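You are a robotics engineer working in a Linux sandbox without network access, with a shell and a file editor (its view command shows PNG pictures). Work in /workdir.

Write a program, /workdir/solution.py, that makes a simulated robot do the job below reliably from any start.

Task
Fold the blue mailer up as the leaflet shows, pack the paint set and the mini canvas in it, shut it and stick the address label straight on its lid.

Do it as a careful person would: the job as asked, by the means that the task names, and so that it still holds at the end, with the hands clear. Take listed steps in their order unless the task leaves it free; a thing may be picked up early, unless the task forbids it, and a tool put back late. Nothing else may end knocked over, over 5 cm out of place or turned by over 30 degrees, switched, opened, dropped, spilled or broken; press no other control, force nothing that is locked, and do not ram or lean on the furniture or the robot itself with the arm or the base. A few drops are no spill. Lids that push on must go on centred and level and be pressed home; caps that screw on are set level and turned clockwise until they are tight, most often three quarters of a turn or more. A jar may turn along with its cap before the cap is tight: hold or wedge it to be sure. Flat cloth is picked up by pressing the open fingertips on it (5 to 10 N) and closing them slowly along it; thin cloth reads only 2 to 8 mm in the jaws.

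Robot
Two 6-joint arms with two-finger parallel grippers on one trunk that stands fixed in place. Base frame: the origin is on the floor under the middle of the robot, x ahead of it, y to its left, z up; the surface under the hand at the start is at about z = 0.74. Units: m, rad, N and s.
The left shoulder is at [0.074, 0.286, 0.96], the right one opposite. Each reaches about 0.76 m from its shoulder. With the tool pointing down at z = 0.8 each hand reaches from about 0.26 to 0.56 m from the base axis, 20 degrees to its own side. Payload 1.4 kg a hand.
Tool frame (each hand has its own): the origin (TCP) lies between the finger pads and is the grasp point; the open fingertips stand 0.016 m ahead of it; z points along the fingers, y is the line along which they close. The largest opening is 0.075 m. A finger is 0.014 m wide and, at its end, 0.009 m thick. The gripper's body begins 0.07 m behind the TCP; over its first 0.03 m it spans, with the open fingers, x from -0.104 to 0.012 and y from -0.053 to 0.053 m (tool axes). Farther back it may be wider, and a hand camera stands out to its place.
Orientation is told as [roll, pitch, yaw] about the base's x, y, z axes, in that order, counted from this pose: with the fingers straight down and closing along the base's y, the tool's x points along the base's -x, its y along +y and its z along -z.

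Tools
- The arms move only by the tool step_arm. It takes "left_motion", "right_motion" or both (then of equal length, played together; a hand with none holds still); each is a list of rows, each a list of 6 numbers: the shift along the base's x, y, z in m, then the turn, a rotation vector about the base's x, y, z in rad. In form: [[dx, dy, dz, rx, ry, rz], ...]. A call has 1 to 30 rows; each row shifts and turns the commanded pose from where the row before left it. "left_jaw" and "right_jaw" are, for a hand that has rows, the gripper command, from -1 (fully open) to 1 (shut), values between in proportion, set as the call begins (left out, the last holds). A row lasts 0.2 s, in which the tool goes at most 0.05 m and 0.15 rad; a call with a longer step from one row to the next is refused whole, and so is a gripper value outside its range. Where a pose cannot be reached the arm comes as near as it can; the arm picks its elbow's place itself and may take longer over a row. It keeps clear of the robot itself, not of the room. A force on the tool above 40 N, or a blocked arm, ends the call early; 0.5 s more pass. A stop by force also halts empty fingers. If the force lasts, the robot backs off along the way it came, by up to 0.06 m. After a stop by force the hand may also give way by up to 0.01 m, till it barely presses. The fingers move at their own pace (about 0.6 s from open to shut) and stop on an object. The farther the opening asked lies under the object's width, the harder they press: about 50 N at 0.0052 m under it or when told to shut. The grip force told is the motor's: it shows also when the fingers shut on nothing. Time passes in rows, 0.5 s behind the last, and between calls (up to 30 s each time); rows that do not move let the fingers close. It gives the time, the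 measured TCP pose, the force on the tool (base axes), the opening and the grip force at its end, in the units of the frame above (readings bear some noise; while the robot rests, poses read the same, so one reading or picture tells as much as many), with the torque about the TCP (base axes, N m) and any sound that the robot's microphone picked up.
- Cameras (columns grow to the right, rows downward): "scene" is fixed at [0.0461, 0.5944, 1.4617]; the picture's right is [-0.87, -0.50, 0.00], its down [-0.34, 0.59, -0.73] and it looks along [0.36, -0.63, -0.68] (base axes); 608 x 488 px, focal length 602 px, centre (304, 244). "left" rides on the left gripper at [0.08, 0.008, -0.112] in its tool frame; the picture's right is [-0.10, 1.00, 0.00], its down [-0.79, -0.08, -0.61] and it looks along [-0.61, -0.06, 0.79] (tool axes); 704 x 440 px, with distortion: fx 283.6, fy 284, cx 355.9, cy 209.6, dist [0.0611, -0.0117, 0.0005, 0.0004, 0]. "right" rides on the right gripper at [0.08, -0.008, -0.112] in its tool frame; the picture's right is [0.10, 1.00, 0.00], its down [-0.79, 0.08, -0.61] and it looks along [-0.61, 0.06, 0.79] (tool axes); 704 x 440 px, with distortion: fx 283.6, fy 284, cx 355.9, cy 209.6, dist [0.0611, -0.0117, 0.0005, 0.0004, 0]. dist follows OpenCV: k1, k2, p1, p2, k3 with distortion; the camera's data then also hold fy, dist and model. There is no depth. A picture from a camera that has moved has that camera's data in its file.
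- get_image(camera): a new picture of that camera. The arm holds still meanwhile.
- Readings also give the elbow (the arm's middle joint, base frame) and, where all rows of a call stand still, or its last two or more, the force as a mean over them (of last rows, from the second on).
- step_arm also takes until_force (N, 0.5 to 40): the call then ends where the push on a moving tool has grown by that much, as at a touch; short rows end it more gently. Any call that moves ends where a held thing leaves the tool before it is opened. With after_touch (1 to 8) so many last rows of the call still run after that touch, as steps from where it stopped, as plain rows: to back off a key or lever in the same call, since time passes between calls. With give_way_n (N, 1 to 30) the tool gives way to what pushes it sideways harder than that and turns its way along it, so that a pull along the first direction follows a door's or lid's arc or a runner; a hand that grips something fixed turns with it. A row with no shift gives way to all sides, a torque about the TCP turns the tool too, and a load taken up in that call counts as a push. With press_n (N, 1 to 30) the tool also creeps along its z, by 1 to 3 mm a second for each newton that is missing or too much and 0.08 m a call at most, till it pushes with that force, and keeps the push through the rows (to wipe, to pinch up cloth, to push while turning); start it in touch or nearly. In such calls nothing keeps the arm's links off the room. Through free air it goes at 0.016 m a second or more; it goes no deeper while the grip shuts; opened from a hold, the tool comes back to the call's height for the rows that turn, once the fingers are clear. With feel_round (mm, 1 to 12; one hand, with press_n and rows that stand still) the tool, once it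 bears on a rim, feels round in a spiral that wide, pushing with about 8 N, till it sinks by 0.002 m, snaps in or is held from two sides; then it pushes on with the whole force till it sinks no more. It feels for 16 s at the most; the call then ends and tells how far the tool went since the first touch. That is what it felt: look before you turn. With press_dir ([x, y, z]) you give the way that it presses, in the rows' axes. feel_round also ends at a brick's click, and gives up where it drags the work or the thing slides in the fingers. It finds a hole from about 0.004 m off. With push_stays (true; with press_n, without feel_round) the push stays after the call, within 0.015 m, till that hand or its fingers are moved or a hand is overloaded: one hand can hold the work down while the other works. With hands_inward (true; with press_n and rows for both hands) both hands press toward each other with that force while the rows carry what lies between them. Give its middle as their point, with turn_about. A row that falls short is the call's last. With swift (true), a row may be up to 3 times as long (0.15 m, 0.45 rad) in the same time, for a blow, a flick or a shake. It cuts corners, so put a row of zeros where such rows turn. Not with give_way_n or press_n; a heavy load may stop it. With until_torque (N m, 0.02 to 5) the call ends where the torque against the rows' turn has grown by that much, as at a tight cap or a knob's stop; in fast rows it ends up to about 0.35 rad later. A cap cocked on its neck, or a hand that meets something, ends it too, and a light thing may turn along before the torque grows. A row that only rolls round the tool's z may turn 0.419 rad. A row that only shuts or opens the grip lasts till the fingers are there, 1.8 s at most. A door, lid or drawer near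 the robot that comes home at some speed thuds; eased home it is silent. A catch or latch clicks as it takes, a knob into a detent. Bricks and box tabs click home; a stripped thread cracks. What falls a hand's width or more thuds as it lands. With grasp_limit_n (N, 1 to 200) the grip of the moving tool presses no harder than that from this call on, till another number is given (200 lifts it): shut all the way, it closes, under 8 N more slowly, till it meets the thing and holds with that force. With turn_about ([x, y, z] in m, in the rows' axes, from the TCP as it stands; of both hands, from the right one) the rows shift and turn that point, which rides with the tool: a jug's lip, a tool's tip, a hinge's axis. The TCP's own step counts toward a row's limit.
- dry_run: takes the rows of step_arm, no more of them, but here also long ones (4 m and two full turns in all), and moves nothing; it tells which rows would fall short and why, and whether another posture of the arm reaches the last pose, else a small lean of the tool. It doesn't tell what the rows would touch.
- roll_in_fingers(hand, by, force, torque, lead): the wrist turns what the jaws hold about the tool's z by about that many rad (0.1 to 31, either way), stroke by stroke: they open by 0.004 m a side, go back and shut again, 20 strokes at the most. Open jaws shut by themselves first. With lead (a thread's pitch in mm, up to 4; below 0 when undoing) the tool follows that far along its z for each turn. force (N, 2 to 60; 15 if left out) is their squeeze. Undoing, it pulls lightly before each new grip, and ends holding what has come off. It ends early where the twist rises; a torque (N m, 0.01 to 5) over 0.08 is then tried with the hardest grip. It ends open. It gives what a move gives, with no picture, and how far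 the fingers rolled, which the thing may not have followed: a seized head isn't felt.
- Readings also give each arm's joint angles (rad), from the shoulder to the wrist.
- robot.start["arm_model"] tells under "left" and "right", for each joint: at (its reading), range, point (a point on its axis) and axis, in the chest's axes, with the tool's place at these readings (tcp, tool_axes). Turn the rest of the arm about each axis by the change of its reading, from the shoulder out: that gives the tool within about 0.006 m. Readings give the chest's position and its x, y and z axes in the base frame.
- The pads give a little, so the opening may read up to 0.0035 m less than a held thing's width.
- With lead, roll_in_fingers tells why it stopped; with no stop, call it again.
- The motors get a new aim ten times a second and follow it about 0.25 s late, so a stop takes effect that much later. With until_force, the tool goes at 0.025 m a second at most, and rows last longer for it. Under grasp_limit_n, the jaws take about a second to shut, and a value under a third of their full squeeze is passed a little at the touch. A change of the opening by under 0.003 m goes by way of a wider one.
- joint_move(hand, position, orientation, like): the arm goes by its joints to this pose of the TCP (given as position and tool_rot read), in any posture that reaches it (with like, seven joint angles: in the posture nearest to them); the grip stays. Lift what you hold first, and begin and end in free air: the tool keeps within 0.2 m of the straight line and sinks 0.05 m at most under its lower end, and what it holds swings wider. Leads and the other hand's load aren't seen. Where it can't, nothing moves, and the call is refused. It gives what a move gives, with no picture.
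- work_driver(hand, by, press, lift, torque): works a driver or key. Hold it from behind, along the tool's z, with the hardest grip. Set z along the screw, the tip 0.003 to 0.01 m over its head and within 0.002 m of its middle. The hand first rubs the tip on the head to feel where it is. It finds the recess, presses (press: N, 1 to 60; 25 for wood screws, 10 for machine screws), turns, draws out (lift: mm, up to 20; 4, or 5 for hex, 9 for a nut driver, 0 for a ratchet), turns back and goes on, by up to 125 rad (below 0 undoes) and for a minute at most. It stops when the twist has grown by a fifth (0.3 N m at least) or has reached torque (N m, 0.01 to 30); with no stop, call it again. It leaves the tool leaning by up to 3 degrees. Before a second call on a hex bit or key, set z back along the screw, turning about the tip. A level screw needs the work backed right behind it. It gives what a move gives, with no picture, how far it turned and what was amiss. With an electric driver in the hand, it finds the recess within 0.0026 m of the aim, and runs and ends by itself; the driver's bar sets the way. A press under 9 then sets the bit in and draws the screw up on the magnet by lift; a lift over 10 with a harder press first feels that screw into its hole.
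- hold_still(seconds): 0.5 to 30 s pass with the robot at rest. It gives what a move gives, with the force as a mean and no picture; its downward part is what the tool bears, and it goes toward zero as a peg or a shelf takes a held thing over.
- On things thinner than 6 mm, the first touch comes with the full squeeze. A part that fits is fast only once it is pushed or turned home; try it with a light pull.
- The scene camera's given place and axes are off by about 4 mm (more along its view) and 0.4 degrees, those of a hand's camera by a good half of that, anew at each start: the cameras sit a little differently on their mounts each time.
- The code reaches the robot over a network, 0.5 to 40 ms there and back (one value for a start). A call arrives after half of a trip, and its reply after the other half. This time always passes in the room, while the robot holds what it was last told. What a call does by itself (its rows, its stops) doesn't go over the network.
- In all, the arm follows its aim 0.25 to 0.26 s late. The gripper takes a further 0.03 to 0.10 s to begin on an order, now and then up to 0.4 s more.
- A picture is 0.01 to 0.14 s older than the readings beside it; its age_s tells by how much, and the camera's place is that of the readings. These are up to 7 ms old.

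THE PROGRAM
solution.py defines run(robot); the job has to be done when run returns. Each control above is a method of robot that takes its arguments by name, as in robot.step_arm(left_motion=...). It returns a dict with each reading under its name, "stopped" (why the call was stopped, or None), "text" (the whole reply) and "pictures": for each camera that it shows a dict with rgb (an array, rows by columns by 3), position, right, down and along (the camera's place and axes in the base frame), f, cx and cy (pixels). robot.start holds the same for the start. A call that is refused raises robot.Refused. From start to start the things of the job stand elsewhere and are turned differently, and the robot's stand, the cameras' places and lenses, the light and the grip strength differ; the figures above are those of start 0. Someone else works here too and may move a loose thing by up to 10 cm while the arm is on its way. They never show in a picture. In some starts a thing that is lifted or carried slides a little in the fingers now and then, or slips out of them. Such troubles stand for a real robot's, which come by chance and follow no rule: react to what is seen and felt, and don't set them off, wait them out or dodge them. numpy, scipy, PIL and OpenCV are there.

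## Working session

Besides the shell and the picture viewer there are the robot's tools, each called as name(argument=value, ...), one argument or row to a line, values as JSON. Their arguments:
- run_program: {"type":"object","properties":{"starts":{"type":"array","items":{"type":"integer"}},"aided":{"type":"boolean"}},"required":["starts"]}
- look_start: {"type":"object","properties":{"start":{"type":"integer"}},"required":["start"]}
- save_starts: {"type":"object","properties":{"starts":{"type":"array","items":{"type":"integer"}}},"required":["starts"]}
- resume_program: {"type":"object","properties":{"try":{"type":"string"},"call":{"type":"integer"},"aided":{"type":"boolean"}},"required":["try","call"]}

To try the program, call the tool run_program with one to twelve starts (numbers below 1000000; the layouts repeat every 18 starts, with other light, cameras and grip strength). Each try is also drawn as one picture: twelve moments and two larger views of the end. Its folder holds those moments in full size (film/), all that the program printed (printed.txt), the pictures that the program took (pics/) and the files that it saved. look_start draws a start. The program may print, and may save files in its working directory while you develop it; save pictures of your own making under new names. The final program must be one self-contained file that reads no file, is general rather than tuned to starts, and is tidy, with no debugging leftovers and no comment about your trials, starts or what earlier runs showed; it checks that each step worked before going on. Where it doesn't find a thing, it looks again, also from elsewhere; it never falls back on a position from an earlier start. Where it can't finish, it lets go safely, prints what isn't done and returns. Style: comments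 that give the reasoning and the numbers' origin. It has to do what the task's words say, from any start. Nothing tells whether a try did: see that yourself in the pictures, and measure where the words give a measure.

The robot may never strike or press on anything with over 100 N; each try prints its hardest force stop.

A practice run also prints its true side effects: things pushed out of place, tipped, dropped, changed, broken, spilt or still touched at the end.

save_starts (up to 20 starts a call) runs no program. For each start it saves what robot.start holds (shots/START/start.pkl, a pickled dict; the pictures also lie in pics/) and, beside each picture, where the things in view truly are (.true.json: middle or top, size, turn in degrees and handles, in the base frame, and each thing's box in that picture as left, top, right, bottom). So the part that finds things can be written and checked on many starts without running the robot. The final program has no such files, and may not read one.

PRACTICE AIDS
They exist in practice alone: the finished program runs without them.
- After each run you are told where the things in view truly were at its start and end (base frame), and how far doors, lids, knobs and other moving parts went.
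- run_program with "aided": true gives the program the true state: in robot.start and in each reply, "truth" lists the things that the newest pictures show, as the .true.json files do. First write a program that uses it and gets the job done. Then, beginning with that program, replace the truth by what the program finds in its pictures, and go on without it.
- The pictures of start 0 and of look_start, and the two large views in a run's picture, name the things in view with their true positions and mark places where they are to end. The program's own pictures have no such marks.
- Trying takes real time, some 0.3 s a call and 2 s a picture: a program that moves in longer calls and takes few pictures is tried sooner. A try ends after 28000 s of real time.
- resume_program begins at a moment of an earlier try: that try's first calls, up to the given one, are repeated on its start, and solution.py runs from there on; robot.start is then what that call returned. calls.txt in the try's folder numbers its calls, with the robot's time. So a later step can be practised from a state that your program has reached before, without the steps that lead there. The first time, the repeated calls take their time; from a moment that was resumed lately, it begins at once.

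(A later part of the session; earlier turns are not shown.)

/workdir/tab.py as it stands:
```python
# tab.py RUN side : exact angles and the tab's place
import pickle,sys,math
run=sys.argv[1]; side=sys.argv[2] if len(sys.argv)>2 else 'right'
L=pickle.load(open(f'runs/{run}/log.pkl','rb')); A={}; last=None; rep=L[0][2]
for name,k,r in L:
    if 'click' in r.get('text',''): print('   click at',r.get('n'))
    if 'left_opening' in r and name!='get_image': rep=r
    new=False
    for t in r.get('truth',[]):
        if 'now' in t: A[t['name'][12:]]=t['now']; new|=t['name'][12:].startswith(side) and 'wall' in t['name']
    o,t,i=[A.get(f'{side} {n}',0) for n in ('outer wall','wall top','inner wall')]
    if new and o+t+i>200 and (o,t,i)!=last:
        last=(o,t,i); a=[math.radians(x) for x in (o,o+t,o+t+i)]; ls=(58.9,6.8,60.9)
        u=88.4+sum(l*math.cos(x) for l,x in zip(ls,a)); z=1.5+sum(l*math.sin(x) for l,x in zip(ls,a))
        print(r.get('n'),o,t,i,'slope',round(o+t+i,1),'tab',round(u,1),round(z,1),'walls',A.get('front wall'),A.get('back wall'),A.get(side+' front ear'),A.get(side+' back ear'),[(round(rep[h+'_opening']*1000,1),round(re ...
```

```bash
cd /workdir && for a in "41 right" "42 right" "43 left" "44 left" "47 left" "38 right" "46 right" "52 right"; do set -- $a; echo "== $a"; python3 tab.py 083_start$1 $2 | awk '/click/||$6>250' | head -8 | sed 's/walls.*\[/[/' ; done
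```

```text
== 41 right
566 88.5 78.9 83.0 slope 250.4 tab 62.9 4.5 [(0.1, 40), (17.4, 1)]
567 88.7 79.0 82.8 slope 250.5 tab 62.8 4.4 [(0.1, 40), (17.1, 2)]
569 88.7 78.9 82.8 slope 250.4 tab 62.7 4.5 [(0.1, 40), (17.1, 2)]
570 88.9 84.1 82.3 slope 255.3 tab 67.3 2.3 [(0.1, 40), (17.4, 2)]
571 90.0 69.5 110.5 slope 270.0 tab 82.0 1.9 [(0.1, 40), (9.1, 9)]
   click at 573
573 89.6 83.9 96.6 slope 270.1 tab 82.2 0.3 [(0.1, 40), (9.1, 10)]
575 89.5 83.3 95.9 slope 268.7 tab 80.8 0.4 [(0.1, 40), (50.5, 0)]
== 42 right
528 88.9 78.9 88.6 slope 256.4 tab 68.6 2.6 [(0.0, 43), (17.7, 1)]
529 90.0 69.7 110.4 slope 270.1 tab 82.1 1.9 [(0.0, 43), (8.1, 33)]
531 89.7 79.7 100.7 slope 270.1 tab 82.1 0.8 [(0.0, 42), (8.7, 35)]
532 89.7 79.6 100.7 slope 270.0 tab 82.0 0.8 [(0.0, 42), (8.7, 35)]
533 89.7 79.6 100.8 slope 270.1 tab 82.1 0.8 [(0.0, 42), (8.7, 34)]
535 89.6 78.7 100.4 slope 268.7 tab 80.8 0.9 [(0.0, 43), (29.8, 0)]
544 89.6 78.4 100.7 slope 268.7 tab 80.8 0.9 [(0.0, 42), (2.5, 28)]
553 90.0 78.4 101.9 slope 270.3 tab 82.1 0.9 [(8.7, 33), (28.4, 0)]
== 43 left
592 88.8 85.8 79.2 slope 253.8 tab 65.9 2.5 [(0.0, 46), (17.3, 1)]
593 90.4 78.1 89.5 slope 258.0 tab 68.7 2.2 [(0.0, 46), (14.1, 42)]
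595 90.4 74.4 95.7 slope 260.5 tab 71.4 2.1 [(0.0, 46), (13.0, 36)]
597 90.0 74.1 96.9 slope 261.0 tab 72.3 2.1 [(0.0, 46), (16.6, 4)]
598 89.2 74.2 97.5 slope 260.9 tab 73.1 2.2 [(0.0, 46), (16.2, 1)]
599 90.0 69.6 110.4 slope 270.0 tab 82.0 1.9 [(0.0, 46), (9.0, 12)]
601 90.3 70.0 110.1 slope 270.4 tab 82.1 1.8 [(0.0, 46), (9.1, 12)]
603 89.4 70.8 102.7 slope 262.9 tab 75.1 2.3 [(0.0, 46), (15.9, 1)]
== 44 left
548 88.9 87.7 77.1 slope 253.7 tab 65.7 2.3 [(0.0, 44), (17.6, 0)]
549 90.0 69.5 110.6 slope 270.1 tab 82.1 1.9 [(0.0, 44), (8.3, 38)]
551 90.0 69.5 110.5 slope 270.0 tab 82.0 1.9 [(0.0, 44), (8.3, 39)]
553 89.6 70.2 102.8 slope 262.6 tab 74.6 2.4 [(0.0, 44), (16.0, 1)]
554 89.3 70.1 102.3 slope 261.7 tab 74.0 2.5 [(0.0, 44), (16.0, 0)]
555 90.0 69.1 110.9 slope 270.0 tab 82.0 1.9 [(0.0, 43), (8.7, 24)]
557 90.4 69.3 110.8 slope 270.5 tab 82.1 1.9 [(0.0, 44), (8.7, 24)]
558 90.3 69.3 110.8 slope 270.4 tab 82.1 1.9 [(0.0, 44), (8.7, 24)]
== 47 left
576 88.7 75.3 90.2 slope 254.2 tab 66.6 3.7 [(0.0, 45), (16.1, 2)]
577 88.9 76.5 90.8 slope 256.2 tab 68.4 3.0 [(0.0, 44), (17.4, 1)]
578 90.0 69.0 111.0 slope 270.0 tab 82.1 1.9 [(0.0, 45), (8.4, 33)]
580 90.3 71.2 108.9 slope 270.4 tab 82.1 1.7 [(0.0, 44), (8.4, 34)]
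582 89.8 69.7 108.7 slope 268.2 tab 80.3 1.9 [(0.0, 44), (15.7, 0)]
584 90.0 69.2 110.9 slope 270.1 tab 82.1 1.9 [(0.0, 44), (8.2, 41)]
586 90.3 69.2 110.8 slope 270.3 tab 82.0 1.9 [(0.0, 45), (8.2, 41)]
588 89.7 65.9 104.2 slope 259.8 tab 71.7 3.3 [(0.0, 44), (15.6, 1)]
== 38 right
504 88.7 69.1 95.8 slope 253.6 tab 66.2 4.5 [(17.3, 1), (0.0, 44)]
505 90.0 70.1 110.0 slope 270.1 tab 82.1 1.8 [(8.5, 31), (0.0, 44)]
507 90.0 70.4 109.7 slope 270.1 tab 82.1 1.8 [(8.6, 31), (0.0, 44)]
509 89.1 64.4 103.9 slope 257.4 tab 70.0 4.0 [(15.7, 2), (0.0, 44)]
510 89.3 65.6 105.1 slope 260.0 tab 72.4 3.3 [(15.9, 1), (0.0, 44)]
511 90.1 67.5 112.5 slope 270.1 tab 82.1 2.1 [(8.4, 37), (0.0, 44)]
515 89.5 63.1 108.8 slope 261.4 tab 73.8 3.3 [(15.1, 1), (0.0, 44)]
516 89.5 63.0 108.4 slope 260.9 tab 73.3 3.4 [(15.5, 1), (0.0, 44)]
== 46 right
565 88.8 73.6 92.4 slope 254.8 tab 67.2 3.7 [(14.7, 1), (0.0, 44)]
566 88.7 75.4 89.6 slope 253.7 tab 66.1 3.8 [(17.2, 1), (0.0, 44)]
567 89.9 70.1 109.9 slope 269.9 tab 82.0 1.8 [(8.5, 21), (0.0, 45)]
   click at 569
569 89.6 80.8 99.6 slope 270.0 tab 82.1 0.6 [(9.0, 23), (0.0, 44)]
571 89.6 80.1 99.1 slope 268.8 tab 80.8 0.7 [(49.7, 0), (0.0, 44)]
576 89.5 92.3 87.0 slope 268.8 tab 80.8 -0.7 [(0.0, 44), (0.0, 44)]
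578 89.5 92.4 86.9 slope 268.8 tab 80.8 -0.7 [(0.0, 44), (0.0, 44)]
== 52 right
   click at 570
612 88.9 90.2 73.6 slope 252.7 tab 64.6 2.4 [(17.4, 2), (0.2, 41)]
613 90.0 81.2 85.3 slope 256.5 tab 67.5 2.2 [(14.7, 45), (0.2, 41)]
615 89.9 78.0 90.4 slope 258.3 tab 69.5 2.2 [(13.5, 40), (0.2, 41)]
617 88.9 73.2 94.1 slope 256.2 tab 68.5 3.3 [(15.8, 1), (0.2, 41)]
618 89.0 78.6 90.9 slope 258.5 tab 70.6 2.2 [(16.2, 3), (0.2, 41)]
619 90.0 70.1 109.9 slope 270.0 tab 82.0 1.8 [(8.4, 35), (0.2, 41)]
621 90.0 70.1 110.0 slope 270.1 tab 82.1 1.8 [(8.4, 35), (0.2, 42)]
```

```bash
cd /workdir && cp -r src old/src_083 && ls runs/083_start41/pics | head -5; ls runs/083_start41/pics | wc -l; cat build.py util.py t7all.sh; cat src/survey.py; grep -n "def shape" -A22 src/kin.py
```

```text
000_left.json
000_left.png
000_right.json
000_right.png
000_scene.json
318
import sys,pickle,base64
# build.py exp.py [run mark]...
mods=[l.strip() for l in open('src/ORDER')]
s=''.join(open(f'src/{m}.py').read() for m in mods)
s+='\nN0=0\nSTATE=None\n'+open('src/dev.py').read()
for run,mk in zip(sys.argv[2::2],sys.argv[3::2]):
    m=pickle.load(open(f'runs/{run}/marks.pkl','rb'))[mk]
    s+=f"\nif __import__('os').getcwd().endswith('start{run.split('start')[1]}'):\n    STATE=pickle.loads(base64.b64decode({base64.b64encode(pickle.dumps(m))!r}))\n    N0={m['n']}\n"
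    print('resume',run,m['n'])
s+=open(sys.argv[1]).read()
compile(s,'solution.py','exec')
open('solution.py','w').write(s)
def sub(f,a,b,n=1):
    s=open(f).read(); assert a in s,(f,a); open(f,'w').write(s.replace(a,b) if n==0 else s.replace(a,b,n))
def cut(f,a,b,new=''):
    s=open(f).read(); i=s.index(a); j=s.index(b,i) if b else len(s); open(f,'w').write(s[:i]+new+s[j:])
(timeout 1560 python3 t7.py 073_start2 073_start5 073_start11 074_start0 074_start1 081_start21 081_start24 081_start25 081_start27 > /tmp/a.txt 2>&1 &  timeout 1560 python3 t7.py 073_start12 074_start4 074_start8 074_start10 074_start14 074_start15 081_start31 081_start34 081_start35 > /tmp/b.txt 2>&1; wait)
cat /tmp/a.txt /tmp/b.txt | tr -d '\n' | sed 's/ 0[78][134]_/\n/g' | sed -E 's/<[a-z]* flap>//g; s/<label[^>]*>/<label>/; s/ slide [lr] (\([^)]*\)|[a-z]*) [0-9]*/./g; s/aside ([a-z])[a-z ]*\[[^]]*\] \[[^]]*\] [a-z]* -?[0-9]*/A\1/g; s/ +/ /g; s/<front ear in>/fe/g; s/<back ear in>/be/g; s/<side wall over>/R/g; s/<back wall>/B/; s/< pack the ([a-z])[^>]*>/P\1/g' | cut -c1-220


def parked(arm):
    """Out of the cameras' way, above everything that stands on the table."""
    return pose([0.25, arm.side * 0.42, 0.98], DOWN)


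def attitude(arm, yaw=0, outward=0, back=0):
    """Tool axes: turned inward by yaw, the wrist then leaning to its own side and to the robot (degrees)."""
    lean = np.radians([-arm.side * outward, -back, 0])
    return rot(lean) @ rot(np.radians(-arm.side * yaw) * EZ) @ DOWN


# The attitudes span those in which the hands later work; every other one is taken from higher up.
SURVEY_ATTITUDES = [(0, 0, 0), (0, 25, -15), (0, 45, 0), (-45, 35, 0), (-70, 15, 10), (-45, 0, 0), (0, -20, 10),
                    (0, 0, 35), (45, 30, 25), (85, 0, 30), (90, 35, 0), (90, 0, 0), (45, 15, -20), (40, 0, 0)]


def survey_pose(arm, lens, blank, axes, clearance):
    """The pose in this attitude from which the hand's camera sees most of the blank's rim."""
    height = TABLE + clearance - (OPEN_HAND[:, :3] @ axes.T)[:, 2].min()
    rim = apply(blank, RIM[::4])
    # The leaflet stands just behind the blank.
    farthest = max(0.50, rim[:, 0].max())
    options = []
    for x, y in itertools.product(np.arange(0.22, 0.47, 0.03), np.arange(-0.08, 0.27, 0.03)):
        T = pose([x, arm.side * y, height], axes)
        shape = placed(T, OPEN_HAND)
        if shape[:, 0].max() < farthest and trunk_gap(shape) > 0.04:
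            pixels = lens.project(rim, T @ arm.mount)
            # The gripper hides the picture's lower half; a view from nearer the middle is sharper.
            seen = lens.inside(pixels, 15) & (pixels[:, 1] < 250)
            options.append((-seen.mean() + 0.5 * np.linalg.norm(T[:2, 3] - rim[:, :2].mean(0)), x, y, T))
    for *_, T in sorted(options)[:25]:
        if arm.kin.margin(arm.kin.posture(T)) > 0.08:
            return T
    return None


def fit_calibration(rig, sightings, blank):
    """Both arms' calibrations and the blank's pose, from camera poses that were seen against the blank."""
    arms = list(rig.arms.values())
    size = len(Arm.SPREAD)
    weights = {id(c): c.arm.weight(c.q) for c, _, _ in sightings if c.arm}
    whiten = [np.linalg.inv(np.linalg.cholesky(covariance)) for _, _, covariance in sightings]

    def unpack(z):
        fixes = {arm: Arm.USUAL + Arm.SPREAD * z[3 + k * size:3 + (k + 1) * size] for k, arm in enumerate(arms)}
        return on_table(*(np.r_[blank[:2, 3], yaw_of(blank)] + 0.05 * z[:3])), fixes

    def errors(z):
        place, fixes = unpack(z)
        out = [z]
        for (camera, seen, _), W in zip(sightings, whiten):
            arm, T = camera.arm, camera.given
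            if arm:
                T = arm.correction(camera.q, fixes[arm], weights[id(camera)]) @ camera.reading @ arm.lens(fixes[arm])
            d = inv(place @ seen) @ T
            out.append(W @ np.r_[d[:3, 3], cv2.Rodrigues(d[:3, :3])[0].ravel()])
        return np.concatenate(out)

    z, left_over, _ = least_squares(errors, np.zeros(3 + 2 * size), 1e-3, 4.0, 3)
    place, fixes = unpack(z)
    for arm in arms:
        command = arm.solve(arm.aim)[0]
        arm.fix = fixes[arm]
        arm.aim = arm.correction(arm.q) @ command
    return place, left_over[len(z):].reshape(-1, 6)


def calibrate(bench):
    """Finds the flat blank and uses it as the target on which both arms are calibrated. Gives it and all the views."""
    rig, arms = bench.rig, bench.arms
    start = [Camera(p) for p in rig.robot.start["pictures"].values()]
    bench.park()
    views = [rig.look(name) for name in ("scene",) + HANDS]
    blank, quality = find_blank(start + views)
    if quality < 0.5:
        raise Trouble("the flat mailer isn't to be seen")
    for arm in arms:
        lens = Camera(rig.robot.start["pictures"][arm.hand])
        # The first two views are of the things on the arm's own side.
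        poses = [pose([0.36, arm.side * 0.33, 0.96], attitude(arm, -40)), pose([0.36, arm.side * 0.2, 0.96], attitude(arm, 40))]
        # 0.1 m clears the label feeder, the tallest thing near the blank.
        poses += [survey_pose(arm, lens, blank, attitude(arm, *angles), 0.15 - 0.05 * (k % 4 > 0))
                  for k, angles in enumerate(SURVEY_ATTITUDES)]
        for T in poses:
            if T is not None:
                with contextlib.suppress(Trouble):
                    bench.travel(arm, T)
                    views.append(rig.look(arm.hand))
        bench.park(arm)
    sightings = []
    for camera in views:
        found = locate_camera(camera, blank, 0.12 if camera.arm else 0.02)
        if found:
            # How far the scene camera's given pose may be off.
            given = np.diag([0.004, 0.004, 0.008, 0.007, 0.007, 0.007]) ** 2 * (camera.arm is None)
            sightings.append((camera, found[0], found[1] + given))
    blank, errors = fit_calibration(rig, sightings, blank)
    for camera in views[1:]:
        camera.T = camera.arm.correction(camera.q) @ camera.reading @ camera.arm.lens()
    for camera, seen, _ in sightings:
        camera.T = blank @ seen
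    debug('calibration', len(sightings), len(views), np.sqrt((errors ** 2).mean(0)))
    return blank, views
177:    def shape(self, T, hand):
178-        """Balls that cover the hand, the wrist's motors and the forearm."""
179-        _, (wrist, pitch_joint, elbow), outward = self.layout(T)
180-        centres = [wrist + 0.064 * outward] + [pitch_joint + s * (elbow - pitch_joint) for s in np.linspace(0, 1, 6)]
181-        centres = np.stack(centres, -2)
182-        # The radii include the margin that the robot keeps between its arms.
183-        radii = np.broadcast_to(np.c_[[0.042, 0.045] + [0.036] * 5], centres.shape[:-1] + (1,))
184-        return np.concatenate([placed(T, hand), np.concatenate([centres, radii], -1)], -2)
```

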